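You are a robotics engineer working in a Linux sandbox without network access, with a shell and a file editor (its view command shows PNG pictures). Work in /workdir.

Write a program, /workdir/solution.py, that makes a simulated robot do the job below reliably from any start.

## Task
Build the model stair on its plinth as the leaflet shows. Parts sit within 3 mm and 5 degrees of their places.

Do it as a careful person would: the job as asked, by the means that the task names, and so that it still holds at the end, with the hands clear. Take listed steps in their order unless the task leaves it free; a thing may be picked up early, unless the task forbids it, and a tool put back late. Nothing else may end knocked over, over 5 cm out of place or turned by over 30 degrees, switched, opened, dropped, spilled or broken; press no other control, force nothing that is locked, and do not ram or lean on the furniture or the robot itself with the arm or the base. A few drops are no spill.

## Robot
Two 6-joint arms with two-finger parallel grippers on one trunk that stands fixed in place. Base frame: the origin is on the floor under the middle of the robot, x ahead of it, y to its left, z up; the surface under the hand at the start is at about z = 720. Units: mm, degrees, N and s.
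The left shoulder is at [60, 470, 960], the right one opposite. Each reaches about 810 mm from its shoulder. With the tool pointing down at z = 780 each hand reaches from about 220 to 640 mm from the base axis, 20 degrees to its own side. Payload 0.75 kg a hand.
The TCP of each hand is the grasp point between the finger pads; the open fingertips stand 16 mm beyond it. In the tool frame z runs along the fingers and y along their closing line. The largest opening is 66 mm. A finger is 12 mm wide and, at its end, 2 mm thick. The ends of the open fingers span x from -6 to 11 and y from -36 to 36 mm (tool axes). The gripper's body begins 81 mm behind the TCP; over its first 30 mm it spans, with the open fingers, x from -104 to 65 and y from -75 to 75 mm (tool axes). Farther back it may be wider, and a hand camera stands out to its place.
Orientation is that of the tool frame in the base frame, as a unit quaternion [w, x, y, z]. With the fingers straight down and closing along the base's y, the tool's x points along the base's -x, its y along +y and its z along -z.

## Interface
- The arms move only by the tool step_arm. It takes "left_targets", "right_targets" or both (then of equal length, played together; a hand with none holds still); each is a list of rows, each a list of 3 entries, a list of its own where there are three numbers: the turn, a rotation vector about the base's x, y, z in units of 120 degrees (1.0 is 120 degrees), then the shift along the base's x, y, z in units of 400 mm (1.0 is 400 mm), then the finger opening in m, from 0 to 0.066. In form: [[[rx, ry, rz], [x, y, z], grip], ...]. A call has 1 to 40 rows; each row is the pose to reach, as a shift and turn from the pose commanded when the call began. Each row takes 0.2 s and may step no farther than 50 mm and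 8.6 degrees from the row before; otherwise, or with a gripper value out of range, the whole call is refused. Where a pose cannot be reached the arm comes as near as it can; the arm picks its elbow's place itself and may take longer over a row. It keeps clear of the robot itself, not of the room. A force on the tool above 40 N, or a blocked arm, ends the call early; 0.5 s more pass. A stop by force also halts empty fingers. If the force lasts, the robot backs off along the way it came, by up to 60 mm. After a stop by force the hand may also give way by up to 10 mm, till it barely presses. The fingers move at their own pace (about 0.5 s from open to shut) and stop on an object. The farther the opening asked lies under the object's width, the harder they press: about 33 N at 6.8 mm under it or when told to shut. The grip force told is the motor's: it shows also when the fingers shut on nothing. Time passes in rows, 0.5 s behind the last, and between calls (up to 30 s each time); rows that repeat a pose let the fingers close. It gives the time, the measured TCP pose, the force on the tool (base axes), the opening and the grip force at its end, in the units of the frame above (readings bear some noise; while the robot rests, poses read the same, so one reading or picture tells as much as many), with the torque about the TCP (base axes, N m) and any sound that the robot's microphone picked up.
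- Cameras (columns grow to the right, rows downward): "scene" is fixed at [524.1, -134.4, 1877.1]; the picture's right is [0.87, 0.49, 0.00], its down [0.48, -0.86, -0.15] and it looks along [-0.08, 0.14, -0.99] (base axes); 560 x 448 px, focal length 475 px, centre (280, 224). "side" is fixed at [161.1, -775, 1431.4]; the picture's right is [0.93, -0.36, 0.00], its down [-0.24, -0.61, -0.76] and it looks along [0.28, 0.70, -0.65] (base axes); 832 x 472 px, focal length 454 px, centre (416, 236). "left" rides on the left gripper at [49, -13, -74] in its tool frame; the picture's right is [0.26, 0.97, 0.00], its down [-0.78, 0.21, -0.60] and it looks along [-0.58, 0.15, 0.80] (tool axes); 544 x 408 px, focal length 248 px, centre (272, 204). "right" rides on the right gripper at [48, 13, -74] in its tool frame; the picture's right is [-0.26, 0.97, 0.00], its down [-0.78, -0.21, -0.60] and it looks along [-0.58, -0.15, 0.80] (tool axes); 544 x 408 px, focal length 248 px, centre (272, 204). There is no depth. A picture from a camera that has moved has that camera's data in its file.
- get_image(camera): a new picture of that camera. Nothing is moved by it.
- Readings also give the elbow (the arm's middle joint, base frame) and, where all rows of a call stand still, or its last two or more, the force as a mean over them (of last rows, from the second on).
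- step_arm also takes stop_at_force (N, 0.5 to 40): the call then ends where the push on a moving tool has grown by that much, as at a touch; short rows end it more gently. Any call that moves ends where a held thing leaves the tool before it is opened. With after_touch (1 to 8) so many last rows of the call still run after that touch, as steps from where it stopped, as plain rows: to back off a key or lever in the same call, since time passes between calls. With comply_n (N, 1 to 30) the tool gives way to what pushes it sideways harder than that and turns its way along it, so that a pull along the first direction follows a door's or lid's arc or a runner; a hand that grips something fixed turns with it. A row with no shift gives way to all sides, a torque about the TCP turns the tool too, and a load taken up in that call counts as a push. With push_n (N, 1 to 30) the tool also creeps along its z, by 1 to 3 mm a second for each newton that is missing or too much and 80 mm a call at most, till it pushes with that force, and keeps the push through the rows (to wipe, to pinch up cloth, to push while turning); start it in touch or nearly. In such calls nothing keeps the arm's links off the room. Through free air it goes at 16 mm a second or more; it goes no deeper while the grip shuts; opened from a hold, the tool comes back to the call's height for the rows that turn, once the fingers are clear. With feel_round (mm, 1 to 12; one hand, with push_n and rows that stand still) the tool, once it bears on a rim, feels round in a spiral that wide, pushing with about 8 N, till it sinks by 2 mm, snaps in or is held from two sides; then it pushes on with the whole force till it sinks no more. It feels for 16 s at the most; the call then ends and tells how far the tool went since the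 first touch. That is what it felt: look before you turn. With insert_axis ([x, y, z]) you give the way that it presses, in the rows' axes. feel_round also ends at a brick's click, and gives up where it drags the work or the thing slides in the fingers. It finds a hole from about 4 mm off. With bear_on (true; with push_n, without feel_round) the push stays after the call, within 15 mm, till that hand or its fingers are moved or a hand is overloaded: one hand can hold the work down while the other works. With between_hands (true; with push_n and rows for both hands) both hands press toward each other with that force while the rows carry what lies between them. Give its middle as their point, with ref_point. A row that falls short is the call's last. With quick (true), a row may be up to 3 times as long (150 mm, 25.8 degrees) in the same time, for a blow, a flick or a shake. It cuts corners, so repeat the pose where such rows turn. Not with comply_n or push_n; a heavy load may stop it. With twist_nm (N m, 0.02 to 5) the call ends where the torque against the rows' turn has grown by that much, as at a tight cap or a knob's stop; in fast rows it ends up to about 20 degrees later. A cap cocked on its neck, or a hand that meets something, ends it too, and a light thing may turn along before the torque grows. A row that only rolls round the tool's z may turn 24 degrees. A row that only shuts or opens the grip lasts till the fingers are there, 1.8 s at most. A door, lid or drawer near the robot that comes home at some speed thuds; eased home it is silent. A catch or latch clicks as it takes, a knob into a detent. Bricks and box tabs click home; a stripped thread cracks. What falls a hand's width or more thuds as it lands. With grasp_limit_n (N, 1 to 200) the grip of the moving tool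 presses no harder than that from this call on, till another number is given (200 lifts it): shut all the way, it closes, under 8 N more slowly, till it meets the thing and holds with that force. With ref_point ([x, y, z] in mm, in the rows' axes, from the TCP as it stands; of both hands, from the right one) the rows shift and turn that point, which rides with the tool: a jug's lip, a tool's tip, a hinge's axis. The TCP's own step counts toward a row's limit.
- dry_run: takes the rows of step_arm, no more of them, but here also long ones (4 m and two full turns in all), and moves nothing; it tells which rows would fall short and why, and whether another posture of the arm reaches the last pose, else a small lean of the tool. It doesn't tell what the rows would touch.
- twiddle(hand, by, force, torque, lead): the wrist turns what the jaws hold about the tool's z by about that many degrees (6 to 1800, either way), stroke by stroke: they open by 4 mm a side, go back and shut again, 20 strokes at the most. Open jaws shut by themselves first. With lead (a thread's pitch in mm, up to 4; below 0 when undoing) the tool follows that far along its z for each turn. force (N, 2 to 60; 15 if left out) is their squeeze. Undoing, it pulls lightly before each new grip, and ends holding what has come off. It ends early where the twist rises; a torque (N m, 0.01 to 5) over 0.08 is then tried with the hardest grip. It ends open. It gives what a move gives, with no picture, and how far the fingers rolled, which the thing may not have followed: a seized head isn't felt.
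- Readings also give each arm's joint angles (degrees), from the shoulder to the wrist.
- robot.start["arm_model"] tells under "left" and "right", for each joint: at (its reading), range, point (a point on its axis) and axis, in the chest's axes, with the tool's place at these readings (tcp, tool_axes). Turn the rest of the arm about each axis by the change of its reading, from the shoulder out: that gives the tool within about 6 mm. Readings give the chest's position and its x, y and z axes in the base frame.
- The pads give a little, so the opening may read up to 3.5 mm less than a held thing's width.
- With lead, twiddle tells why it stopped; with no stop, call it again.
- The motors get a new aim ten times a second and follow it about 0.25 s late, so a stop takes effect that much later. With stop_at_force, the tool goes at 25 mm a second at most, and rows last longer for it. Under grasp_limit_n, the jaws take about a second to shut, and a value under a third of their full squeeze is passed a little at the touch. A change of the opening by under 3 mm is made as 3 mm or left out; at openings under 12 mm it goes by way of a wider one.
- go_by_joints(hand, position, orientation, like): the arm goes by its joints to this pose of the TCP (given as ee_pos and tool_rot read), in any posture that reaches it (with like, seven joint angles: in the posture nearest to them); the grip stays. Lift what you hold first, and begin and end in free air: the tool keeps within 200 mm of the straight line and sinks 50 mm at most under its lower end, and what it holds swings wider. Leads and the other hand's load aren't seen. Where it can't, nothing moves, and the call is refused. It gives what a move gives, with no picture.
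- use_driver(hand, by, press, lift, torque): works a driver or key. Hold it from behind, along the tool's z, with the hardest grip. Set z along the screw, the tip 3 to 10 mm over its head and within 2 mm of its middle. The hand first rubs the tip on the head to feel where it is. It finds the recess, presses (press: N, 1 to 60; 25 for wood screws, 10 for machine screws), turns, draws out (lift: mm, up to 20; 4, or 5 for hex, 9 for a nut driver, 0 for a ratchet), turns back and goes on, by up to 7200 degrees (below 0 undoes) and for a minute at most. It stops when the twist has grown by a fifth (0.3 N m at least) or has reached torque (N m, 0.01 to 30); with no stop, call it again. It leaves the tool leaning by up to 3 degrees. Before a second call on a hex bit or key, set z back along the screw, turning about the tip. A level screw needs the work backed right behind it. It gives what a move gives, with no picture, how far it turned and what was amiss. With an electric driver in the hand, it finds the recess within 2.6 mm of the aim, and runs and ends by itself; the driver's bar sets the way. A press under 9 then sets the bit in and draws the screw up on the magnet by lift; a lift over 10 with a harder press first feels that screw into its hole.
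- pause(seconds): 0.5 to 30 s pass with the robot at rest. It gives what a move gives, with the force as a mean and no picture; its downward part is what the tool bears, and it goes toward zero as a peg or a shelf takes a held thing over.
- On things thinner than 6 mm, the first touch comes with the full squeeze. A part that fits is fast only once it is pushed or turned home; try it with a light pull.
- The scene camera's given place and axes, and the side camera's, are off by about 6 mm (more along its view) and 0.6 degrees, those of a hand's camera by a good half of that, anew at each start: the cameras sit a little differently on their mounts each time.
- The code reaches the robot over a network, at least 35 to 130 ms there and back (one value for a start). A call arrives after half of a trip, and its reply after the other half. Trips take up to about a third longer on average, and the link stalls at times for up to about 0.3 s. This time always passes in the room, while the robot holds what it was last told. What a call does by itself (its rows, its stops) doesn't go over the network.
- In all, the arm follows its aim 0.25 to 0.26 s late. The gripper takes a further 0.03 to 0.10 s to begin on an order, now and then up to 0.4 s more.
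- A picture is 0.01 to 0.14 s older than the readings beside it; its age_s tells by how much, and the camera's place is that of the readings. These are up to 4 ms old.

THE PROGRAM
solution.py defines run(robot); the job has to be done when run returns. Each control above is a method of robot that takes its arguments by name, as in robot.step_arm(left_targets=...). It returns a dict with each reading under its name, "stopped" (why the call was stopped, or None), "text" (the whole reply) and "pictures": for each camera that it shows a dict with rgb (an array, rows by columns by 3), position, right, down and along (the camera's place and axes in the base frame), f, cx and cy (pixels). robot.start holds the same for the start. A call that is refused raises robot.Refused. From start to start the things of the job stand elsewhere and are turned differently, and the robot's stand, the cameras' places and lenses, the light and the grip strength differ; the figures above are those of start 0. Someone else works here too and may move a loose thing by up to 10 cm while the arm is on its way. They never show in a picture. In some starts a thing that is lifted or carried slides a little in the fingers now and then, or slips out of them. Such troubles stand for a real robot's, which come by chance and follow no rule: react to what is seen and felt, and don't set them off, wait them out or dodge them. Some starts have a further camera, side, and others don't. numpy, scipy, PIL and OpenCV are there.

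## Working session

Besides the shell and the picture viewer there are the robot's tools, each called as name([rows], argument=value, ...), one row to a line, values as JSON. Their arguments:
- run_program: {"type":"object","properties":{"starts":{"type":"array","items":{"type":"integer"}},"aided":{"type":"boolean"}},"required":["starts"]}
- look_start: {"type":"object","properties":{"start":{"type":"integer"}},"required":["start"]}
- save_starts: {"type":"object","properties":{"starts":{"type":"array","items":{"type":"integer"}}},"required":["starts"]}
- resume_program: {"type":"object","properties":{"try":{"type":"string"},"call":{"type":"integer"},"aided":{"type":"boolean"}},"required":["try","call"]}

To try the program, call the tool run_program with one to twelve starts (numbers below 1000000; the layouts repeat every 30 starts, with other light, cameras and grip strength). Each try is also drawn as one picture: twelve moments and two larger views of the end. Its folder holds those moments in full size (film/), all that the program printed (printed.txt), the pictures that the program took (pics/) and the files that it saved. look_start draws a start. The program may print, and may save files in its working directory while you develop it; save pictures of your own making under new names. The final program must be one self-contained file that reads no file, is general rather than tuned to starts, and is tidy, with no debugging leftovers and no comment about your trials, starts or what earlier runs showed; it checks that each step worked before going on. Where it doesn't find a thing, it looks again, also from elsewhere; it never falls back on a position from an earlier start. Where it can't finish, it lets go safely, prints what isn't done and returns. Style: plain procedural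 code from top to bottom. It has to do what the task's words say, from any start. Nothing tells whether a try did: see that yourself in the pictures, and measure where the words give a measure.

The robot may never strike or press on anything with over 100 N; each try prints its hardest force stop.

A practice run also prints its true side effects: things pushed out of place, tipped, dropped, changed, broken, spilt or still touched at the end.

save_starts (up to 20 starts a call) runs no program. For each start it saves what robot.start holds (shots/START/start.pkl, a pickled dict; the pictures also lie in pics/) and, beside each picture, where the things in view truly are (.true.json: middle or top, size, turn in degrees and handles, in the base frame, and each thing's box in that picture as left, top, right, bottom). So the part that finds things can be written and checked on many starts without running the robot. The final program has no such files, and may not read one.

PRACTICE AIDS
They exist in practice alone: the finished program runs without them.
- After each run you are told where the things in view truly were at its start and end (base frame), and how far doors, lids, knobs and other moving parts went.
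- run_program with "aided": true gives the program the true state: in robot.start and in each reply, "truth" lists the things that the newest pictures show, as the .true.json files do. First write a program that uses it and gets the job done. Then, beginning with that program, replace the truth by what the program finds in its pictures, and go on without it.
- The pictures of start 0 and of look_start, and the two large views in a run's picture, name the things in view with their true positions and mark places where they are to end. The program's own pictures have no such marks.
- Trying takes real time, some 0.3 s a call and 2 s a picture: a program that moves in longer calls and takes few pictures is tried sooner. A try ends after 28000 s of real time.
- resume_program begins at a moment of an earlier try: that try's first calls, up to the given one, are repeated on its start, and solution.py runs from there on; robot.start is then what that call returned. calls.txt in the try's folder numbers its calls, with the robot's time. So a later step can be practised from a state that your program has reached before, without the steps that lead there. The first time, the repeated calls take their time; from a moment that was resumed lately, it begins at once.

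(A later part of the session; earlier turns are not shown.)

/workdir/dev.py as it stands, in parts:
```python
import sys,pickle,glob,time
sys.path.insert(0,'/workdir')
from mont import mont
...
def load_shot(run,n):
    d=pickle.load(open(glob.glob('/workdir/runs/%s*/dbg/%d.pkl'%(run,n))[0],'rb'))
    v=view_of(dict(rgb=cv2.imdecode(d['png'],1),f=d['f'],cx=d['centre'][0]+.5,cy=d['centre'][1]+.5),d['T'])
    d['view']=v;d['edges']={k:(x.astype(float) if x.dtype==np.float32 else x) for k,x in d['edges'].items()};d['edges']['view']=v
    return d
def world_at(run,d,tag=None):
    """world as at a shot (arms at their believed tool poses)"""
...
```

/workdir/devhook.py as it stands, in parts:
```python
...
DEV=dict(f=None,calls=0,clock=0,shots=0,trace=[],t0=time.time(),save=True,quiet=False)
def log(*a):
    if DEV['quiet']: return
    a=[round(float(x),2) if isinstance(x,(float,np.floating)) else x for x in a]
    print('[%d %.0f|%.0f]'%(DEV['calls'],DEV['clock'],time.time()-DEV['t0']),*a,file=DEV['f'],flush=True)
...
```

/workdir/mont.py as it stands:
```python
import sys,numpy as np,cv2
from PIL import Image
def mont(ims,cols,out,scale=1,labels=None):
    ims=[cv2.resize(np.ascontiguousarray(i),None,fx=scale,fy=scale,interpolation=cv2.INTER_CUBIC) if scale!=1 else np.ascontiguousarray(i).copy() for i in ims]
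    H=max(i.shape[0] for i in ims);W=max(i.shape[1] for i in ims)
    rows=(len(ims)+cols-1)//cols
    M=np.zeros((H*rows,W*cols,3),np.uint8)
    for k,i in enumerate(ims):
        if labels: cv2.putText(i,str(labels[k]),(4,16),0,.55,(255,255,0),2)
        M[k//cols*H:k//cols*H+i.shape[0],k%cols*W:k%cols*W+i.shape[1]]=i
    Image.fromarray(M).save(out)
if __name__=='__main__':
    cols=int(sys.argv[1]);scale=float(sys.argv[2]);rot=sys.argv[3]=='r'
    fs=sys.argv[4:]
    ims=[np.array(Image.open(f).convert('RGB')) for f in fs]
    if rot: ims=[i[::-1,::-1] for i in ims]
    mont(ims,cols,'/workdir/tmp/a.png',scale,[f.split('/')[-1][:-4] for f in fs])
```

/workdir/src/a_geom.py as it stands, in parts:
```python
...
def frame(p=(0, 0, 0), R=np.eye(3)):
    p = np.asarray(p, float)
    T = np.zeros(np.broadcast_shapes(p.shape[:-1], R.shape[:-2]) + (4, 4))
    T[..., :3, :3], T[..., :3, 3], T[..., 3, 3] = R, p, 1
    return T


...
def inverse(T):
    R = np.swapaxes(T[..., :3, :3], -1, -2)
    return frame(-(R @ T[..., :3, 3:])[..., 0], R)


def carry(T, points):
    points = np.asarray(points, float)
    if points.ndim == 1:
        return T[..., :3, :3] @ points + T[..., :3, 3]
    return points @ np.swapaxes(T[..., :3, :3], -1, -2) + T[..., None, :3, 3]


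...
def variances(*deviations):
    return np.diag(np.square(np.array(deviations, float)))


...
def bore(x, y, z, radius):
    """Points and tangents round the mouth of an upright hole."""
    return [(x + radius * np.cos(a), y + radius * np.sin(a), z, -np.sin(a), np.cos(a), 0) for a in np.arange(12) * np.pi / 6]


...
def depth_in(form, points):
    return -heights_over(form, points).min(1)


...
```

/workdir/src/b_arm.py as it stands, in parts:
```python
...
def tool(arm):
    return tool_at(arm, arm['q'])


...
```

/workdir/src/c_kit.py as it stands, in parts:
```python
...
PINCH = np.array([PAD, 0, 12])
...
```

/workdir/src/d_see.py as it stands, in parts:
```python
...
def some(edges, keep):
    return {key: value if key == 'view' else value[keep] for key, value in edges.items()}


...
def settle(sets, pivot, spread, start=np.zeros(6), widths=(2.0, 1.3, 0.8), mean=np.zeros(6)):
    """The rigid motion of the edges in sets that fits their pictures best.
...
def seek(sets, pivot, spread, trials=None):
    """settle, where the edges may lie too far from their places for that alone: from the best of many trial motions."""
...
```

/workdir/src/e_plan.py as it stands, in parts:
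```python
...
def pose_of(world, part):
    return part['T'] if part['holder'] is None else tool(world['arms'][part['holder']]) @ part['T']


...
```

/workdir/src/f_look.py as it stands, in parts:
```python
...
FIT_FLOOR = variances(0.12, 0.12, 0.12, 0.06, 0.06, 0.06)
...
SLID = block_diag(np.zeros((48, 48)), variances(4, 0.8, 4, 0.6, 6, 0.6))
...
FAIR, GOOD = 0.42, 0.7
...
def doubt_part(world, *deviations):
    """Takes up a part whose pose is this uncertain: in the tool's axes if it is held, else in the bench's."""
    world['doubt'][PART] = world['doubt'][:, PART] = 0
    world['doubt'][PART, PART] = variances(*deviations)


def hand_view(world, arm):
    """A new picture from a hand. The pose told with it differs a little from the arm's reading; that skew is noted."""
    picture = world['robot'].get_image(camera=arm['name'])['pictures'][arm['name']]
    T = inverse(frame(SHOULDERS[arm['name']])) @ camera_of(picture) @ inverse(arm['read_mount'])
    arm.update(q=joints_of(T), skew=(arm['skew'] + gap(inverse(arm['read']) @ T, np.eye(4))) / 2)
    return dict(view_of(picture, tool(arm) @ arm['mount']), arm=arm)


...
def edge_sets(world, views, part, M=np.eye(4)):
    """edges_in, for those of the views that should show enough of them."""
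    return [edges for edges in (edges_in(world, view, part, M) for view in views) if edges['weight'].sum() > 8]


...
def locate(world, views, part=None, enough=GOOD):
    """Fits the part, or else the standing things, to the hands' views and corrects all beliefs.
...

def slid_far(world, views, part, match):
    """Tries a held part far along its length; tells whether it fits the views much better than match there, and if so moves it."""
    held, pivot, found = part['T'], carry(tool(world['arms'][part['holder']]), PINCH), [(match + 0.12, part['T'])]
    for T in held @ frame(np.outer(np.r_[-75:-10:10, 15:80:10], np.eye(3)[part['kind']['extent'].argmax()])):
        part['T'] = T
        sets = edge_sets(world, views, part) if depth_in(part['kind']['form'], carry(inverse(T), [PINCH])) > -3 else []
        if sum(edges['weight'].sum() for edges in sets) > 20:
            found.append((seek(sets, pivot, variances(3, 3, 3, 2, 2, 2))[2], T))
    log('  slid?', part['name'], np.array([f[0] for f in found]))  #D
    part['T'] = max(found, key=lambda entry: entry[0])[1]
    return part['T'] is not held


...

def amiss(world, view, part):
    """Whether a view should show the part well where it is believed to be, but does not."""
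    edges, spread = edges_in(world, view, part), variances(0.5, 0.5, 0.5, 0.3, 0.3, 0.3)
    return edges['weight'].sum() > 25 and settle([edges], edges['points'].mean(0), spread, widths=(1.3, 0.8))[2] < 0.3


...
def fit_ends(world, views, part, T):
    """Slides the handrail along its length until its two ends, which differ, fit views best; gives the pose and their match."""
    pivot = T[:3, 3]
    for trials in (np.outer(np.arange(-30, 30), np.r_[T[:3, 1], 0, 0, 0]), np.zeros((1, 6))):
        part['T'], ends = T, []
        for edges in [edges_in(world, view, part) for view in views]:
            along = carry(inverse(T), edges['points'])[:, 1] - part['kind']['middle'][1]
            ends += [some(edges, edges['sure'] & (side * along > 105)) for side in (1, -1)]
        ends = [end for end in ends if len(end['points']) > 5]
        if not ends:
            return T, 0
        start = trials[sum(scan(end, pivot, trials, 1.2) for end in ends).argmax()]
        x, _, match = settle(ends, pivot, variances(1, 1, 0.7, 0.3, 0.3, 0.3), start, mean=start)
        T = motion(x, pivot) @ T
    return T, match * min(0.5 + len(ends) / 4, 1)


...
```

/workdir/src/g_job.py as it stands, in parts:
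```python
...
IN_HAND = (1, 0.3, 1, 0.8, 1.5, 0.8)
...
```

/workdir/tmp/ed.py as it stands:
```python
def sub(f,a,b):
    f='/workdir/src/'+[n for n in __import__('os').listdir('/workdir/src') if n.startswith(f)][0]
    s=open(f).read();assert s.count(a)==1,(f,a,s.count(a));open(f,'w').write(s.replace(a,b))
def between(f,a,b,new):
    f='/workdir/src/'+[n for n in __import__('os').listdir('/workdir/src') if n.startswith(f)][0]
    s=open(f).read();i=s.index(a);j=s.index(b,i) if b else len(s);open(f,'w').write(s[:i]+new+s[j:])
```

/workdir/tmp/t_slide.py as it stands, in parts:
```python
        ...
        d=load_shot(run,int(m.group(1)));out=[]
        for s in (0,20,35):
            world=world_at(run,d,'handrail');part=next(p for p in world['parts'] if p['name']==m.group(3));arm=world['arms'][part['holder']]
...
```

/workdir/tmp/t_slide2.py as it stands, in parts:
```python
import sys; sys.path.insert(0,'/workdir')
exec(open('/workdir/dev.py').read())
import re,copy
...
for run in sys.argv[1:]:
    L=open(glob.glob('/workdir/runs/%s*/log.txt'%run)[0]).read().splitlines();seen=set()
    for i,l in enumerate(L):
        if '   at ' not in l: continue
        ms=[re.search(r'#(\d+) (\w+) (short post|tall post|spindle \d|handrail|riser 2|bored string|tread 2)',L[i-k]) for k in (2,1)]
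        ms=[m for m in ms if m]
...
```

```bash
cd /workdir; cat > tmp/t_slide3.py <<'EOF'
import sys; sys.path.insert(0,'/workdir')
exec(open('/workdir/dev.py').read())
import re,copy
DEV['quiet']=True
def profile(world,views,part):
    held,pivot,out=part['T'],carry(tool(world['arms'][part['holder']]),PINCH),[]
    axis=np.eye(3)[part['kind']['extent'].argmax()];along=pose_of(world,part)[:3,:3]@axis
    spread=FIT_FLOOR*4+np.outer(*[np.r_[2*along,0,0,0]]*2)
    for s in np.arange(-48,49,6):
        part['T']=held@frame(s*axis)
        sets=[some(e,np.abs(e['tangents']@along)<0.99) for e in edge_sets(world,views,part)]
        sets=[e for e in sets if len(e['points'])]
        w=sum(np.where(e['sure'],1,0.125).sum() for e in sets)
        out.append((s,w,settle(sets,pivot,spread)[2] if sets else 0))
    part['T']=held
    return np.array(out)
res=[]
for run in sys.argv[2:]:
    L=open(glob.glob('/workdir/runs/%s*/log.txt'%run)[0]).read().splitlines();seen=set()
    for i,l in enumerate(L):
        if '   at ' not in l: continue
        ms=[re.search(r'#(\d+) (\w+) (short post|tall post|spindle [13]|handrail)',L[i-k]) for k in (2,1)]
        ms=[m for m in ms if m]
        if not ms or ms[0].group(3) in seen: continue
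        seen.add(ms[0].group(3))
        ds=[load_shot(run,int(m.group(1))) for m in ms]
        world=world_at(run,ds[-1],'handrail');part=next(p for p in world['parts'] if p['name']==ms[0].group(3))
        V=[dict(d['view'],arm=world['arms'][d['who']]) for d in ds]
        doubt_part(world,*IN_HAND)
        for v in V: locate(world,[v])
        locate(world,V,part)
        for v in V: v['T']=tool(v['arm'])@v['arm']['mount']
        t=time.time();P=profile(world,V,part);sc=P[:,1]*(P[:,2]-0.35);res.append((run,part['name'],P))
        print(run[4:],'%-10s'%part['name'],'w %3.0f m %.2f'%tuple(P[8,1:]),' '.join('%3.0f'%x for x in sc),'%.0fs'%(time.time()-t),flush=True)
pickle.dump(res,open('/workdir/tmp/%s.pkl'%sys.argv[1],'wb'))
EOF
(OMP_NUM_THREADS=1 python3 tmp/t_slide3.py p1 046_start96 046_start97 046_start101 046_start103 046_start107 046_start109 > tmp/o1.txt &  OMP_NUM_THREADS=1 python3 tmp/t_slide3.py p2 046_start98 046_start99 046_start102 046_start110 046_start116 046_start119 > tmp/o2.txt; wait); cat tmp/o1.txt tmp/o2.txt | sort -k2,3
```

```text
start101 handrail   w  50 m 0.55 -12 -12 -12 -11 -12 -11  -7  -1  10  -3  -9  -8  -6  -4  -8  -8  -6 0s
start102 handrail   w   7 m 0.76  -8  -7  -7  -2  -1  -2  -2  -0   3  -1  -3  -8 -10 -13 -12 -16 -17 0s
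start103 handrail   w  41 m 0.68  -0  -3  -4  -8  -7  -9  -2  -4  14  -6  -6  -9  -9 -12 -12 -11  -8 0s
start107 handrail   w  61 m 0.49  -3  -3  -4  -5  -5  -7  -6 -12   9 -10 -16 -16 -19 -17 -12 -14 -10 1s
start109 handrail   w  49 m 0.57  -0  -0   0  -1  -5  -7  -4  -3  10  -5  -9 -13 -14 -12 -14 -13 -12 0s
start110 handrail   w  25 m 0.65  -1  -0  -0  -1  -1  -1   1   2   8  -8 -15 -15 -17 -18 -17 -16 -15 0s
start116 handrail   w  54 m 0.68 -17 -16 -15 -15 -14 -15 -14  -4  18  -2 -13 -13 -13 -11  -7  -6  -7 0s
start119 handrail   w  38 m 0.60  -6  -8 -12 -14 -17 -16 -15 -12   9 -12  -8 -13 -13 -14 -13 -13 -10 0s
start96 handrail   w  39 m 0.46  -2  -1  -0  -4  -9 -12  -9  -6   4  -4 -11 -11 -13 -13 -13 -15 -12 0s
start97 handrail   w  33 m 0.51  -2  -3  -3  -2  -2  -5  -4  -7   5  -6  -1  -9 -13 -11 -14 -11  -9 0s
start98 handrail   w  37 m 0.58  -3  -3  -3  -4  -8 -10  -8  -8   9 -10  -7 -15 -14 -16 -14 -12 -13 0s
start99 handrail   w  47 m 0.66 -11 -10 -11  -9  -9  -8  -5  11  15  10 -10 -11 -12 -12 -16 -22 -20 0s
start101 short post w  24 m 0.52 -15 -18 -15 -13 -11  -8  -3  -4   4  -6  -4  -5  -8  -8 -11 -12 -11 0s
start102 short post w  43 m 0.65 -11 -13 -12 -11 -14 -11 -11 -11  13  -6 -12 -12 -11 -10 -10 -11 -11 0s
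start103 short post w  30 m 0.60 -11 -11 -15 -13  -9  -9  -7  -2   7  -6  -5  -8  -7  -7  -7  -7  -6 0s
start107 short post w  39 m 0.66  -4  -8 -11  -9 -11 -12  -9  -9  12  -5  -4  -5  -5  -5  -5  -5  -6 0s
start109 short post w  36 m 0.57  -6 -10 -16 -11 -11 -11 -11  -6   8   0  -8 -10 -10 -11 -11 -11 -10 0s
start110 short post w  47 m 0.56  -8 -13 -12 -14 -13 -17 -12 -10  10  -8 -10 -13 -14 -11 -10  -9  -8 0s
start116 short post w  30 m 0.78  -5  -6 -16 -15 -11 -14 -11   1  13  -0  -8  -8  -7  -7  -6  -8  -6 0s
start119 short post w  41 m 0.43  -5  -9  -6 -10 -13 -11 -13  -5   3  -7 -10 -11  -8  -8  -8  -7  -7 0s
start96 short post w  25 m 0.51  -5  -9 -11 -13 -14 -14  -9  -7   4   2  -7  -7  -8  -7  -7  -8  -8 0s
start97 short post w  37 m 0.63 -13 -18 -13 -14 -15 -10  -7  -7  11  -8  -9 -10  -9 -12 -15 -14 -12 0s
start98 short post w  63 m 0.61  -5  -8 -10 -12 -13 -11 -17  -6  16 -10 -15 -13 -10  -8  -5  -6  -8 0s
start99 short post w  46 m 0.52  -6  -8 -15 -12 -14 -13 -14  -6   8  -7 -12 -12 -12 -15  -8  -9  -7 0s
start101 spindle 1  w  14 m 0.42  -2  -1  -3  -1  -1  -2  -2  -1   1  -3  -2  -3  -5  -4  -3  -4  -4 0s
start102 spindle 1  w   8 m 0.81  -1   0   0   1   2   1   0   3   4   2   0   0   2   1  -1  -1  -2 0s
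start103 spindle 1  w   7 m 0.83  -2  -2  -2  -1  -1  -1  -1   0   3   0   1  -0  -0  -0  -0  -0   1 0s
start107 spindle 1  w   8 m 0.82   0  -1  -2  -1   1   0   0   1   4   1  -1  -1  -2  -2  -2  -2  -2 0s
start109 spindle 1  w   5 m 0.89  -1  -1  -1   0  -1  -1  -0  -0   3  -0   0  -0  -0  -0  -0  -0   0 0s
start110 spindle 1  w  12 m 0.62  -1   0  -4  -4  -3  -3  -3  -1   3  -1  -3  -2  -3  -5  -3  -4  -4 0s
start116 spindle 1  w   7 m 0.64  -1  -1  -1  -0   1  -1  -1  -0   2  -0  -1  -1  -1  -0  -1  -2  -2 0s
start119 spindle 1  w   7 m 0.79  -2  -2  -2  -0   1  -2  -1  -0   3  -1  -0  -0  -0  -1  -0  -0   0 0s
start96 spindle 1  w   8 m 0.54  -1  -0  -0   0  -2   0   0   2   1  -1  -1  -1  -1  -0  -1  -1  -1 0s
start97 spindle 1  w   9 m 0.63  -2  -1  -1  -1  -1  -2  -2  -1   3  -1  -2  -2  -2  -3  -3  -4  -2 0s
start98 spindle 1  w   6 m 0.65  -1  -2  -1   0   0  -0   0   2   2  -0  -1  -1  -0   1  -1  -1  -1 0s
start99 spindle 1  w   8 m 0.77  -1  -1  -2  -1   2   2   2   2   3   2   1   1   1   1  -1  -3  -1 0s
start101 spindle 3  w  14 m 0.76  -1  -1  -0  -1   0  -2  -1   2   6   1  -0  -2  -2  -2  -3  -4  -2 0s
start102 spindle 3  w  16 m 0.76  -0   0  -1  -3  -2  -2   0   2   6   2  -1  -4  -1  -0  -0  -1   1 0s
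start103 spindle 3  w   8 m 0.55  -3  -1  -0   0  -2  -1  -2  -2   2  -0  -0  -1  -2  -1  -1  -1   0 0s
start107 spindle 3  w  21 m 0.65  -1  -1  -2  -3  -2  -3  -2   1   6   0  -3  -4  -4  -3  -1  -3  -0 0s
start109 spindle 3  w  20 m 0.81  -1   0  -1  -3  -1  -2  -0   3   9   2   1  -2  -0   1   1  -0   2 0s
start110 spindle 3  w  13 m 0.69  -1  -1  -1  -2  -2  -3  -2   0   4   1  -1  -3  -3  -2  -3  -2   1 0s
start116 spindle 3  w  16 m 0.72  -0  -1  -3  -4  -2  -2  -2   2   6  -1  -1  -3  -3  -2  -1  -1  -0 0s
start119 spindle 3  w  23 m 0.76  -2  -1  -1  -2  -2  -3  -1   2   9  -0  -2  -5  -6  -2  -3  -3  -3 0s
start96 spindle 3  w  13 m 0.65   0  -1  -4  -5  -4  -3  -1   2   4  -1  -2  -3  -1  -2  -1  -0  -1 0s
start97 spindle 3  w   7 m 0.85  -1  -1  -2  -1  -2   0  -0   1   3   0  -0  -2  -1  -0  -0  -0   0 0s
start98 spindle 3  w  13 m 0.77  -2  -1  -1  -1  -2  -5  -1   0   5   0   0  -2  -3  -3  -3  -2   1 0s
start99 spindle 3  w  24 m 0.77  -1  -0   0  -0  -3  -5  -2   3  10   0  -2  -4  -6  -4  -3  -4  -1 0s
start101 tall post  w  24 m 0.62  -9  -7  -9 -12 -14 -12  -6  -6   7  -7  -6  -5  -4  -4  -5  -5  -5 0s
start102 tall post  w  19 m 0.51 -11 -12  -7  -8  -4  -7  -7  -3   3  -4  -4  -4  -3  -3  -2  -4  -3 0s
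start103 tall post  w  15 m 0.50  -8  -8  -7  -7  -8  -5  -3  -4   2  -2  -5  -6  -6  -6  -5  -4  -3 0s
start107 tall post  w  29 m 0.53  -8  -8  -8  -8  -6  -4  -5  -6   5  -3  -6  -8  -6  -6  -6  -7  -6 0s
start109 tall post  w   8 m 0.33  -7  -8  -8 -10 -12  -9  -4  -1  -0  -1   1  -1  -1  -1  -3  -4  -5 0s
start110 tall post  w  16 m 0.45  -9  -8  -9  -9  -8  -5  -4  -5   2  -1  -4  -5  -6  -5  -5  -5  -5 0s
start116 tall post  w  19 m 0.54  -8 -11  -7 -10  -6  -8  -5  -5   4  -3  -4  -5  -7  -7  -4  -4  -4 0s
start119 tall post  w  27 m 0.54  -7  -7  -7 -10 -15  -9 -10  -8   5  -8  -9 -11 -12 -11  -7  -6  -6 0s
start96 tall post  w  17 m 0.53  -6  -7  -7  -9  -6  -4  -4  -4   3  -2  -5  -7  -9  -9  -9  -9  -8 0s
start97 tall post  w  18 m 0.79  -4  -4  -2  -5  -7  -6  -6  -7   8  -1  -6  -8  -6  -4  -4  -4  -5 0s
start98 tall post  w  29 m 0.50 -14 -15 -13  -8  -8 -12 -12 -12   4  -5  -4  -4  -4  -5  -6  -6  -6 0s
start99 tall post  w  28 m 0.75  -8  -8  -9  -9  -9  -5  -4   1  11  -3  -4  -5  -2  -3  -4  -4  -4 0s
```

```bash
cd /workdir; python3 - <<'EOF'
import sys; sys.path.insert(0,'/workdir/tmp')
from ed import *
between('f',"def slid_far(","def amiss(",'''def slid_along(world, views, part):
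    """Moves a long held part along itself to where its ends and steps fit the views best; tells whether it had slid so."""
    held, pose, extent = part['T'], pose_of(world, part), part['kind']['extent']
    axis, slides, scores = np.eye(3)[extent.argmax()], np.arange(-72, 73, 6), []
    along = pose[:3, :3] @ axis
    spread = 4 * (FIT_FLOOR + block_diag(np.outer(along, along), np.zeros((3, 3))))
    for slide in slides:
        part['T'] = held @ frame(slide * axis)
        gripped = depth_in(part['kind']['form'], carry(inverse(part['T']), [PINCH])) > -6
        sets = [some(edges, np.abs(edges['tangents'] @ along) < 0.99) for edges in edge_sets(world, views * gripped.item(), part)]
        sets = [edges for edges in sets if len(edges['points'])]
        weight = sum(np.where(edges['sure'], 1, 0.125).sum() for edges in sets)
        scores.append(weight * (settle(sets, carry(pose @ inverse(held), PINCH), spread)[2] - 0.35) if sets else 0)
    best = np.argmax(scores)
    slide = slides[best] * (scores[best] > max(scores[len(slides) // 2] + 3, 1.5))
    if slide: log('  SLID', part['name'], slide, np.round(scores))  #D
    part['T'] = held @ frame(slide * axis)
    return slide != 0


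def look(world, arms, part=None, enough=GOOD):
    """Takes a picture with each of the arms and finds in them the standing things, then the part; gives the last match."""
    views = [hand_view(world, arm) for arm in arms]
    matches = [locate(world, [view], None, enough) for view in views]
    if part is None:
        return matches[0]
    match, extent = locate(world, views, part, enough), part['kind']['extent']
    if part['holder'] and extent.max() > 4 * np.median(extent) and slid_along(world, views, part):
        world['doubt'] += SLID / 3
        match = locate(world, views, part)
    return match


''')
EOF
sed -i 's/for s in (0,20,35)/for s in (0,12,20,35)/; s/^            m0=locate.*/            m0=0/' tmp/t_slide.py; sed -i 's/|riser 2|bored string|tread 2//' tmp/t_slide2.py
(OMP_NUM_THREADS=1 python3 tmp/t_slide2.py 046_start96 046_start97 046_start101 046_start98 046_start99 046_start102 > tmp/o1.txt &  OMP_NUM_THREADS=1 python3 tmp/t_slide.py 046_start96 046_start97 046_start101 046_start98 046_start99 046_start102 046_start103 046_start107 > tmp/o2.txt; wait); cat tmp/o1.txt tmp/o2.txt | sed 's/0.00>//g; s/ (.s)//g; s/046_start//'
```

```text
96 short post 0: 0.54 err 0 | 12: 0.55 err 3 | 20: 0.55 err 4 | 35: 0.54 err 0
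96 tall post 0: 0.80 err 1 | 12: 0.80 err 1 | 20: 0.81 err 1 | 35: 0.80 err 1
96 spindle 1 0: 0.67 err 0 | 12: 0.65 err 1 | 20: 0.45 err 14 | 35: 0.36 err 35
96 spindle 2 0: 0.71 err 0 | 12: 0.47 err 12 | 20: 0.50 err 30 | 35: 0.25 err 35
96 spindle 3 0: 0.65 err 1 | 12: 0.65 err 2 | 20: 0.37 err 20 | 35: 0.54 err 40
96 spindle 4 0: 0.66 err 0 | 12: 0.67 err 2 | 20: 0.62 err 3 | 35: 0.40 err 35
96 handrail 0: 0.59 err 1 | 12: 0.59 err 1 | 20: 0.60 err 1 | 35: 0.55 err 35
97 short post 0: 0.70 err 0 | - | 20: 0.70 err 0 | 35: 0.70 err 0
one view [630 1216|1196]   at 0.87 [ 0.32 -1.65 43.67 -0.91 -0.45  0.44]
97 spindle 1 0: 0.79 err 1 | 12: 0.51 err 4 | 20: 0.70 err 7 | 35: 0.72 err 33
97 spindle 2 0: 0.74 err 1 | 12: 0.43 err 12 | 20: 0.45 err 14 | 35: 0.46 err 35
97 spindle 3 0: 0.77 err 0 | 12: 0.77 err 3 | 20: 0.70 err 2 | 35: 0.55 err 30
97 spindle 4 0: 0.75 err 0 | 12: 0.78 err 1 | 20: 0.42 err 20 | 35: 0.40 err 22
97 handrail 0: 0.62 err 1 | 12: 0.63 err 1 | 20: 0.63 err 1 | 35: 0.63 err 1
101 short post 0: 0.62 err 0 | - | 20: 0.63 err 0 | 35: 0.62 err 0
101 tall post 0: 0.79 err 1 | 12: 0.79 err 1 | 20: 0.79 err 1 | 35: 0.79 err 1
101 spindle 1 0: 0.60 err 0 | 12: 0.61 err 1 | 20: 0.61 err 1 | 35: 0.19 err 35
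101 spindle 2 0: 0.61 err 0 | 12: 0.49 err 13 | 20: 0.62 err 0 | 35: 0.61 err 0
101 spindle 3 0: 0.75 err 0 | 12: 0.62 err 1 | 20: 0.71 err 2 | 35: 0.74 err 0
101 spindle 4 0: 0.62 err 0 | 12: 0.32 err 12 | 20: 0.33 err 20 | 35: 0.25 err 35
101 handrail 0: 0.64 err 1 | 12: 0.64 err 1 | 20: 0.63 err 1 | 35: 0.64 err 1
98 short post 0: 0.59 err 0 | 12: 0.59 err 0 | 20: 0.57 err 0 | 35: 0.59 err 0
98 tall post 0: 0.66 err 0 | 12: 0.70 err 0 | 20: 0.61 err 20 | 35: 0.69 err 0
98 spindle 1 0: 0.77 err 0 | 12: 0.78 err 3 | 20: 0.44 err 20 | 35: 0.37 err 35
98 spindle 2 0: 0.75 err 0 | 12: 0.57 err 4 | 20: 0.75 err 0 | 35: 0.40 err 35
98 spindle 3 0: 0.75 err 0 | 12: 0.47 err 12 | 20: 0.49 err 18 | 35: 0.61 err 60
98 spindle 4 0: 0.72 err 1 | 12: 0.74 err 1 | 20: 0.72 err 1 | 35: 0.38 err 35
98 handrail 0: 0.59 err 1 | 12: 0.59 err 1 | 20: 0.59 err 1 | 35: 0.59 err 1
99 short post 0: 0.61 err 0 | 12: 0.61 err 0 | 20: 0.61 err 0 | 35: 0.57 err 3
99 tall post 0: 0.74 err 0 | 12: 0.74 err 0 | 20: 0.74 err 0 | 35: 0.74 err 1
99 spindle 1 0: 0.84 err 0 | 12: 0.54 err 11 | 20: 0.40 err 20 | 35: 0.48 err 32
99 spindle 2 0: 0.64 err 1 | 12: 0.65 err 1 | 20: 0.34 err 20 | 35: 0.27 err 35
99 spindle 3 0: 0.75 err 0 | 12: 0.76 err 0 | 20: 0.76 err 0 | 35: 0.75 err 0
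99 spindle 4 0: 0.69 err 1 | 12: 0.69 err 2 | 20: 0.69 err 2 | 35: 0.28 err 35
99 handrail 0: 0.72 err 0 | 12: 0.74 err 0 | 20: 0.75 err 0 | 35: 0.75 err 0
102 short post 0: 0.70 err 1 | 12: 0.70 err 2 | 20: 0.70 err 10 | 35: 0.69 err 2
102 tall post 0: 0.76 err 0 | 12: 0.76 err 0 | 20: 0.76 err 0 | 35: 0.76 err 0
102 spindle 1 0: 0.91 err 0 | 12: 0.92 err 0 | 20: 0.55 err 20 | 35: 0.45 err 34
102 spindle 2 0: 0.65 err 1 | 12: 0.34 err 12 | 20: 0.38 err 20 | 35: 0.27 err 35
102 spindle 3 0: 0.71 err 0 | 12: 0.72 err 0 | 20: 0.72 err 0 | 35: 0.41 err 50
102 spindle 4 0: 0.71 err 0 | 12: 0.70 err 1 | 20: 0.67 err 1 | 35: 0.43 err 33
102 handrail 0: 0.65 err 2 | 12: 0.65 err 2 | 20: 0.65 err 3 | -
96 short post 0: 0.65 err 19 | 12: 0.64 err 19 | 20: 0.65 err 17 | -
96 short post 0: 0.75 err 1 | 12: 0.64 err 12 | 20: 0.69 err 4 | 35: 0.75 err 1
96 tall post 0: 0.69 err 1 | 12: 0.66 err 12 | 20: 0.66 err 20 | 35: 0.59 err 35
96 spindle 1 0: 0.70 err 1 | 12: 0.69 err 8 | 20: 0.57 err 18 | 35: 0.52 err 36
96 spindle 2 0: 0.53 err 0 | 12: 0.55 err 1 | 20: 0.20 err 20 | 35: 0.09 err 35
96 spindle 3 0: 0.47 err 2 | 12: 0.34 err 12 | 20: 0.46 err 20 | 35: 0.45 err 35
96 spindle 4 0: 0.48 err 0 | 12: 0.42 err 12 | 20: 0.28 err 20 | 35: 0.28 err 35
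96 handrail 0: 0.82 err 1 | 12: 0.82 err 1 | 20: 0.82 err 1 | 35: 0.82 err 1
97 short post - | - | 20: 0.77 err 2 | 35: 0.76 err 2
97 tall post 0: 0.85 err 0 | 12: 0.87 err 12 | 20: 0.86 err 20 | 35: 0.87 err 35
97 spindle 1 0: 0.65 err 0 | 12: 0.60 err 5 | 20: 0.48 err 22 | 35: 0.87 err 37
97 spindle 2 0: 0.29 err 0 | 12: 0.29 err 12 | 20: 0.27 err 20 | 35: 0.56 err 36
97 spindle 3 0: 0.28 err 0 | 12: 0.24 err 12 | 20: 0.27 err 20 | 35: 0.54 err 31
97 spindle 4 0: 0.79 err 0 | 12: 0.55 err 7 | 20: 0.59 err 21 | 35: 0.48 err 35
97 handrail 0: 0.72 err 1 | 12: 0.72 err 1 | 20: 0.72 err 1 | 35: 0.73 err 1
97 handrail 0: 0.75 err 1 | 12: 0.75 err 2 | 20: 0.75 err 2 | 35: 0.75 err 2
101 short post - | - | 20: 0.44 err 20 | 35: 0.31 err 35
101 tall post 0: 0.65 err 0 | 12: 0.64 err 12 | 20: 0.62 err 20 | 35: 0.58 err 35
101 spindle 1 0: 0.62 err 0 | 12: 0.53 err 8 | 20: 0.48 err 23 | 35: 0.80 err 37
101 spindle 2 0: 0.31 err 0 | 12: 0.24 err 12 | 20: 0.11 err 20 | 35: 0.14 err 35
101 spindle 3 0: 0.54 err 0 | 12: 0.42 err 12 | 20: 0.19 err 20 | 35: 0.07 err 35
101 spindle 4 0: 0.58 err 0 | 12: 0.53 err 12 | 20: 0.43 err 18 | 35: 0.47 err 35
101 handrail 0: 0.68 err 4 | 12: 0.69 err 4 | 20: 0.51 err 20 | 35: 0.44 err 35
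101 handrail 0: 0.60 err 0 | 12: 0.58 err 12 | 20: 0.51 err 20 | 35: 0.59 err 7
98 short post 0: 0.72 err 1 | 12: 0.68 err 12 | 20: 0.66 err 20 | 35: 0.66 err 35
98 short post 0: 0.65 err 0 | 12: 0.65 err 0 | 20: 0.66 err 0 | 35: 0.45 err 16
98 tall post 0: 0.61 err 18 | 12: 0.60 err 18 | 20: 0.63 err 16 | 35: 0.60 err 18
98 spindle 1 0: 0.76 err 0 | 12: 0.54 err 10 | 20: 0.46 err 17 | 35: 0.55 err 33
98 spindle 1 0: 0.94 err 1 | 12: 0.84 err 6 | 20: 0.31 err 20 | 35: 0.46 err 35
98 spindle 2 0: 0.65 err 0 | 12: 0.67 err 1 | 20: 0.30 err 20 | 35: 0.68 err 0
98 spindle 3 0: 0.31 err 0 | 12: 0.20 err 12 | 20: 0.11 err 20 | 35: 0.04 err 35
98 spindle 4 0: 0.57 err 0 | 12: 0.46 err 12 | 20: 0.45 err 20 | 35: 0.25 err 35
98 handrail 0: 0.71 err 1 | 12: 0.71 err 3 | 20: 0.72 err 2 | 35: 0.71 err 1
99 short post 0: 0.66 err 0 | 12: 0.63 err 12 | 20: 0.60 err 20 | -
99 short post 0: 0.65 err 1 | 12: 0.66 err 12 | 20: 0.60 err 20 | 35: 0.54 err 35
99 tall post 0: 0.76 err 0 | 12: 0.71 err 12 | 20: 0.72 err 20 | 35: 0.69 err 35
99 spindle 1 0: 0.63 err 1 | 12: 0.44 err 4 | 20: 0.30 err 20 | 35: 0.23 err 35
99 spindle 2 0: 0.61 err 0 | 12: 0.20 err 12 | 20: 0.13 err 20 | 35: 0.24 err 35
99 spindle 3 0: 0.39 err 0 | 12: 0.27 err 12 | 20: 0.14 err 20 | 35: 0.21 err 35
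99 spindle 4 0: 0.49 err 0 | 12: 0.22 err 12 | 20: 0.07 err 20 | 35: 0.02 err 35
99 handrail 0: 0.69 err 1 | 12: 0.69 err 1 | 20: 0.69 err 1 | 35: 0.69 err 1
99 handrail 0: 0.72 err 0 | 12: 0.71 err 12 | 20: 0.67 err 20 | 35: 0.74 err 5
102 short post 0: 0.69 err 0 | 12: 0.70 err 1 | 20: 0.70 err 1 | 35: 0.69 err 1
102 short post 0: 0.74 err 0 | 12: 0.73 err 9 | 20: 0.75 err 2 | 35: 0.75 err 0
102 tall post 0: 0.68 err 18 | 12: 0.67 err 18 | 20: 0.68 err 17 | 35: 0.71 err 35
102 spindle 1 0: 0.62 err 0 | 12: 0.60 err 0 | 20: 0.21 err 20 | 35: 0.48 err 33
102 spindle 1 0: 0.89 err 0 | 12: 0.22 err 12 | 20: 0.16 err 20 | 35: 0.90 err 1
102 spindle 2 0: 0.58 err 0 | 12: 0.47 err 5 | 20: 0.26 err 20 | 35: 0.57 err 0
102 spindle 3 0: 0.55 err 0 | 12: 0.56 err 5 | 20: 0.13 err 20 | 35: 0.27 err 35
102 spindle 4 0: 0.53 err 0 | 12: 0.48 err 12 | 20: 0.35 err 20 | 35: 0.43 err 33
102 handrail 0: 0.78 err 1 | 12: 0.78 err 2 | 20: 0.79 err 1 | -
102 handrail 0: 0.74 err 0 | 12: 0.71 err 5 | 20: 0.79 err 10 | 35: 0.77 err 8
103 short post - | - | 20: 0.63 err 13 | 35: 0.63 err 12
103 tall post 0: 0.72 err 0 | 12: 0.71 err 12 | 20: 0.69 err 20 | 35: 0.66 err 19
103 spindle 1 0: 0.66 err 0 | 12: 0.51 err 7 | 20: 0.47 err 11 | 35: 0.45 err 30
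103 spindle 2 0: 0.53 err 0 | 12: 0.29 err 12 | 20: 0.23 err 20 | 35: 0.47 err 35
103 spindle 3 0: 0.45 err 0 | 12: 0.32 err 12 | 20: 0.31 err 20 | 35: 0.38 err 35
103 spindle 4 0: 0.56 err 0 | 12: 0.57 err 9 | 20: 0.30 err 20 | 35: 0.43 err 35
103 handrail 0: 0.66 err 1 | 12: 0.67 err 2 | 20: 0.67 err 3 | 35: 0.68 err 2
103 handrail 0: 0.77 err 0 | 12: 0.76 err 12 | 20: 0.71 err 20 | 35: 0.67 err 35
107 short post 0: 0.71 err 25 | 12: 0.71 err 24 | 20: 0.69 err 28 | -
107 short post 0: 0.58 err 0 | 12: 0.61 err 0 | 20: 0.22 err 20 | 35: 0.61 err 0
107 tall post 0: 0.70 err 0 | 12: 0.70 err 12 | 20: 0.68 err 20 | 35: 0.70 err 13
107 spindle 1 0: 0.49 err 1 | 12: 0.29 err 12 | 20: 0.33 err 20 | 35: 0.19 err 35
107 spindle 2 0: 0.74 err 0 | 12: 0.71 err 1 | 20: 0.34 err 20 | 35: 0.72 err 0
107 spindle 3 0: 0.48 err 1 | 12: 0.46 err 12 | 20: 0.26 err 20 | 35: 0.46 err 35
107 spindle 4 0: 0.51 err 0 | 12: 0.49 err 1 | 20: 0.28 err 20 | 35: 0.15 err 35
107 handrail 0: 0.69 err 1 | 12: 0.70 err 5 | 20: 0.70 err 2 | 35: 0.70 err 4
```

```bash
cd /workdir; python3 - <<'EOF'
import sys; sys.path.insert(0,'/workdir/tmp')
from ed import *
between('f',"def slid_along(","def amiss(",'''def lengthwise_fit(world, views, part, axis):
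    """A score for how a long held part fits views near its believed pose, in which its ends and steps count the most."""
    sets, pivot = edge_sets(world, views, part), carry(tool(world['arms'][part['holder']]), PINCH)
    if not sets or depth_in(part['kind']['form'], carry(inverse(part['T']), [PINCH])) < -6:
        return -np.inf
    x, _, match = seek(sets, pivot, variances(3, 3, 3, 1.5, 1.5, 1.5))
    ends = [some(edges, np.abs(edges['tangents'] @ pose_of(world, part)[:3, :3] @ axis) < 0.99) for edges in sets]
    ends = [edges for edges in ends if len(edges['points'])]
    weight = sum(np.where(edges['sure'], 1, 0.125).sum() for edges in ends)
    return 30 * match + (weight * (settle(ends, pivot, 4 * FIT_FLOOR, x, (1.3, 0.8), x)[2] - 0.35) if ends else 0)


def slid_along(world, views, part):
    """Moves a long held part along itself to where it fits views best; tells whether it had slid so."""
    axis, scores = np.eye(3)[part['kind']['extent'].argmax()], []
    trials = part['T'] @ frame(np.outer(np.r_[0, -72:0:9, 9:73:9], axis))
    for part['T'] in trials:
        scores.append(lengthwise_fit(world, views, part, axis) - 5 * bool(scores))
        if scores[0] > 24:
            break
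    if np.argmax(scores): log('  SLID', part['name'], np.round(scores))  #D
    part['T'] = trials[np.argmax(scores)]
    return np.argmax(scores) > 0


def look(world, arms, part=None, enough=GOOD):
    """Takes a picture with each of the arms and finds in them the standing things, then the part; gives the last match."""
    views = [hand_view(world, arm) for arm in arms]
    matches = [locate(world, [view], None, enough) for view in views]
    if part is None:
        return matches[0]
    match, extent = locate(world, views, part, enough), part['kind']['extent']
    if part['holder'] and len(views) > 1 and extent.max() > 4 * np.median(extent) and slid_along(world, views, part):
        world['doubt'] += SLID
        match = locate(world, views, part)
    return match


''')
EOF
(OMP_NUM_THREADS=1 python3 tmp/t_slide2.py 046_start96 046_start97 046_start101 046_start103 046_start107 046_start109 > tmp/o1.txt &  OMP_NUM_THREADS=1 python3 tmp/t_slide2.py 046_start98 046_start99 046_start102 046_start110 046_start116 046_start119 > tmp/o2.txt; wait); cat tmp/o1.txt tmp/o2.txt | sed 's/046_start//' | grep -v -E "^[^|]* err [012] [^|]*(\|( [0-9]+: [0-9.]+ err [0-4] [^|]*| - ?)){3}$"; cat tmp/o1.txt tmp/o2.txt | wc -l;  cat tmp/o1.txt tmp/o2.txt | grep -o "^[^|]*" | grep -o "([0-9]*s)" | sort | uniq -c
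```

```text
Still running in the background as job /tmp/bash_jobs.1000/4f4d53b6466a (pid 16135).
```

```bash
cat /tmp/bash_jobs.1000/4f4d53b6466a/stdout /tmp/bash_jobs.1000/4f4d53b6466a/stderr
```

```text
96 short post 0: 0.54 err 0 (6s) | 12: 0.54 err 3 (6s) | 20: 0.55 err 4 (6s) | 35: 0.54 err 5 (6s)
96 spindle 3 0: 0.65 err 1 (5s) | 12: 0.64 err 1 (5s) | 20: 0.56 err 37 (5s) | 35: 0.53 err 35 (4s)
96 handrail 0: 0.59 err 1 (8s) | 12: 0.54 err 12 (8s) | 20: 0.60 err 1 (8s) | 35: 0.60 err 1 (9s)
one view [630 1216|1196]   at 0.87 [ 0.32 -1.65 43.67 -0.91 -0.45  0.44]
97 spindle 1 0: 0.79 err 1 (1s) | 12: 0.76 err 1 (1s) | 20: 0.57 err 3 (4s) | 35: 0.70 err 33 (1s)
97 spindle 4 0: 0.75 err 0 (1s) | 12: 0.78 err 1 (1s) | 20: 0.76 err 1 (4s) | 35: 0.50 err 33 (3s)
97 handrail 0: 0.62 err 1 (8s) | 12: 0.59 err 48 (9s) | 20: 0.63 err 1 (9s) | 35: 0.63 err 1 (8s)
101 spindle 2 0: 0.61 err 0 (4s) | 12: 0.61 err 0 (5s) | 20: 0.62 err 0 (5s) | 35: 0.56 err 9 (4s)
103 tall post 0: 0.80 err 0 (1s) | 12: 0.81 err 1 (5s) | 20: 0.81 err 7 (5s) | 35: 0.80 err 1 (5s)
103 spindle 1 0: 0.90 err 0 (1s) | 12: 0.90 err 1 (4s) | 20: 0.91 err 1 (4s) | 35: 0.66 err 34 (3s)
103 spindle 3 0: 0.75 err 0 (1s) | 12: 0.75 err 0 (4s) | 20: 0.75 err 0 (4s) | 35: 0.63 err 33 (3s)
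109 short post 0: 0.57 err 0 (1s) | 12: 0.55 err 5 (6s) | 20: 0.56 err 2 (6s) | 35: 0.57 err 1 (2s)
109 tall post 0: 0.72 err 0 (6s) | 12: 0.73 err 12 (6s) | 20: 0.72 err 20 (5s) | 35: 0.74 err 17 (5s)
109 spindle 1 0: 1.01 err 0 (1s) | 12: 1.02 err 1 (3s) | 20: 1.10 err 5 (3s) | 35: 0.91 err 8 (3s)
98 tall post 0: 0.66 err 0 (7s) | 12: 0.70 err 0 (8s) | 20: 0.61 err 20 (6s) | 35: 0.69 err 0 (6s)
98 handrail 0: 0.59 err 1 (2s) | 12: 0.53 err 12 (2s) | 20: 0.59 err 1 (2s) | 35: 0.59 err 1 (2s)
99 tall post 0: 0.74 err 0 (1s) | 12: 0.74 err 0 (7s) | 20: 0.74 err 0 (6s) | 35: 0.74 err 5 (6s)
99 handrail 0: 0.72 err 0 (1s) | 12: 0.67 err 12 (2s) | 20: 0.74 err 0 (8s) | 35: 0.75 err 0 (9s)
102 short post 0: 0.70 err 1 (1s) | 12: 0.70 err 2 (1s) | 20: 0.69 err 11 (1s) | 35: 0.69 err 2 (1s)
102 handrail 0: 0.65 err 2 (7s) | 12: 0.66 err 2 (7s) | 20: 0.64 err 20 (6s) | -
110 short post 0: 0.66 err 0 (2s) | 12: 0.66 err 1 (2s) | 20: 0.66 err 7 (2s) | 35: 0.66 err 0 (2s)
110 handrail 0: 0.67 err 1 (2s) | 12: 0.70 err 11 (7s) | 20: 0.69 err 20 (7s) | 35: 0.68 err 1 (7s)
116 spindle 1 0: 0.76 err 0 (1s) | 12: 0.65 err 5 (2s) | 20: 0.76 err 0 (4s) | 35: 0.76 err 0 (4s)
119 short post 0: 0.60 err 1 (6s) | 12: 0.61 err 2 (6s) | 20: 0.55 err 7 (6s) | 35: 0.63 err 2 (7s)
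119 tall post 0: 0.73 err 1 (1s) | 12: 0.74 err 6 (1s) | 20: 0.73 err 1 (2s) | 35: 0.74 err 1 (6s)
119 spindle 1 0: 0.76 err 0 (1s) | 12: 0.54 err 9 (3s) | 20: 0.66 err 25 (3s) | 35: 0.76 err 1 (3s)
84
      1 (0s)
     49 (1s)
     10 (2s)
      2 (3s)
     13 (4s)
      1 (5s)
      3 (6s)
      2 (7s)
      2 (8s)
```

```bash
cd /workdir; python3 - <<'EOF'
import sys; sys.path.insert(0,'/workdir/tmp')
from ed import *
between('f',"def lengthwise_fit(","def look(",'''def lengthwise_fit(world, views, part, axis):
    """A score for how a long held part fits views at its believed place along axis, in which its ends and steps count the most."""
    sets, pivot = edge_sets(world, views, part), carry(tool(world['arms'][part['holder']]), PINCH)
    if not sets or depth_in(part['kind']['form'], carry(inverse(part['T']), [PINCH])) < -6:
        return -np.inf
    along = np.r_[pose_of(world, part)[:3, :3] @ axis, 0, 0, 0]
    x, _, match = seek(sets, pivot, variances(2.5, 2.5, 2.5, 1.5, 1.5, 1.5) - 5 * np.outer(along, along))
    ends = [some(edges, np.abs(edges['tangents'] @ along[:3]) < 0.99) for edges in sets]
    ends, spread = [edges for edges in ends if len(edges['points'])], 4 * (FIT_FLOOR + np.outer(along, along))
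    weight = sum(np.where(edges['sure'], 1, 0.125).sum() for edges in ends)
    return 30 * match + (weight * (settle(ends, pivot, spread, x, mean=x)[2] - 0.35) if ends else 0)


def slid_along(world, views, part):
    """Moves a long held part along itself to where it fits views best; tells whether it had slid so."""
    axis, scores = np.eye(3)[part['kind']['extent'].argmax()], []
    trials = part['T'] @ frame(np.outer(np.r_[0, -60:0:6, 6:61:6], axis))
    for T in trials:
        part['T'] = T
        scores.append(lengthwise_fit(world, views, part, axis) - 4 * bool(scores))
        if scores[0] > 23:
            break
    if np.argmax(scores): log('  SLID', part['name'], np.round(scores))  #D
    part['T'] = trials[np.argmax(scores)]
    return np.argmax(scores) > 0


''')
sub('f',"        world['doubt'] += SLID\n        match = locate","        world['doubt'] += SLID / 2\n        match = locate")
EOF
sed -i 's/for s in (0,12,20,35)/for s in (0,9,14,33)/' tmp/t_slide2.py
(OMP_NUM_THREADS=1 python3 tmp/t_slide2.py 046_start96 046_start97 046_start103 046_start109 > tmp/o1.txt &  OMP_NUM_THREADS=1 python3 tmp/t_slide2.py 046_start98 046_start99 046_start110 046_start119 > tmp/o2.txt; wait); cat tmp/o1.txt tmp/o2.txt | sed 's/046_start//' | grep -v -E "^[^|]* err [012] [^|]*(\|( [0-9]+: [0-9.]+ err [0-4] [^|]*| - ?)){3}$"; cat tmp/o1.txt tmp/o2.txt | wc -l;  cat tmp/o1.txt tmp/o2.txt | grep -o "^[^|]*" | grep -o "([0-9]*s)" | sort | uniq -c
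```

```text
96 spindle 2 0: 0.71 err 0 (1s) | 9: 0.68 err 1 (1s) | 14: 0.73 err 1 (4s) | 33: 0.51 err 32 (4s)
one view [630 1216|1196]   at 0.87 [ 0.32 -1.65 43.67 -0.91 -0.45  0.44]
97 spindle 1 0: 0.79 err 1 (1s) | 9: 0.55 err 6 (4s) | 14: 0.50 err 4 (4s) | 33: 0.71 err 32 (1s)
97 spindle 2 0: 0.74 err 1 (1s) | 9: 0.78 err 1 (1s) | 14: 0.69 err 43 (4s) | 33: 0.53 err 34 (3s)
97 spindle 4 0: 0.75 err 0 (1s) | 9: 0.76 err 1 (4s) | 14: 0.78 err 1 (1s) | 33: 0.46 err 32 (3s)
103 spindle 1 0: 0.90 err 0 (1s) | 9: 0.90 err 0 (4s) | 14: 0.91 err 0 (4s) | 33: 0.63 err 33 (3s)
103 spindle 2 0: 0.65 err 0 (4s) | 9: 0.73 err 46 (4s) | 14: 0.33 err 44 (4s) | 33: 0.72 err 45 (3s)
103 spindle 3 0: 0.75 err 0 (1s) | 9: 0.71 err 0 (4s) | 14: 0.75 err 0 (4s) | 33: 0.60 err 32 (3s)
109 tall post 0: 0.72 err 0 (7s) | 9: 0.74 err 9 (7s) | 14: 0.73 err 14 (7s) | 33: 0.75 err 9 (7s)
109 spindle 1 0: 1.01 err 0 (1s) | 9: 0.96 err 7 (1s) | 14: 1.07 err 5 (4s) | 33: 0.61 err 32 (3s)
109 spindle 2 0: 0.84 err 0 (1s) | 9: 0.69 err 9 (4s) | 14: 0.77 err 1 (4s) | 33: 0.70 err 1 (4s)
98 tall post 0: 0.66 err 0 (1s) | 9: 0.70 err 0 (9s) | 14: 0.62 err 14 (8s) | 33: 0.69 err 0 (7s)
110 spindle 4 0: 0.68 err 0 (4s) | 9: 0.68 err 1 (5s) | 14: 0.72 err 1 (4s) | 33: 0.66 err 33 (3s)
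110 handrail 0: 0.67 err 1 (2s) | 9: 0.68 err 9 (2s) | 14: 0.68 err 1 (9s) | 33: 0.66 err 33 (7s)
119 spindle 1 0: 0.76 err 0 (1s) | 9: 0.53 err 7 (4s) | 14: 0.60 err 9 (4s) | 33: 0.77 err 1 (3s)
56
      1 (10s)
     37 (1s)
      7 (2s)
      7 (4s)
      1 (7s)
      1 (8s)
      1 (9s)
```

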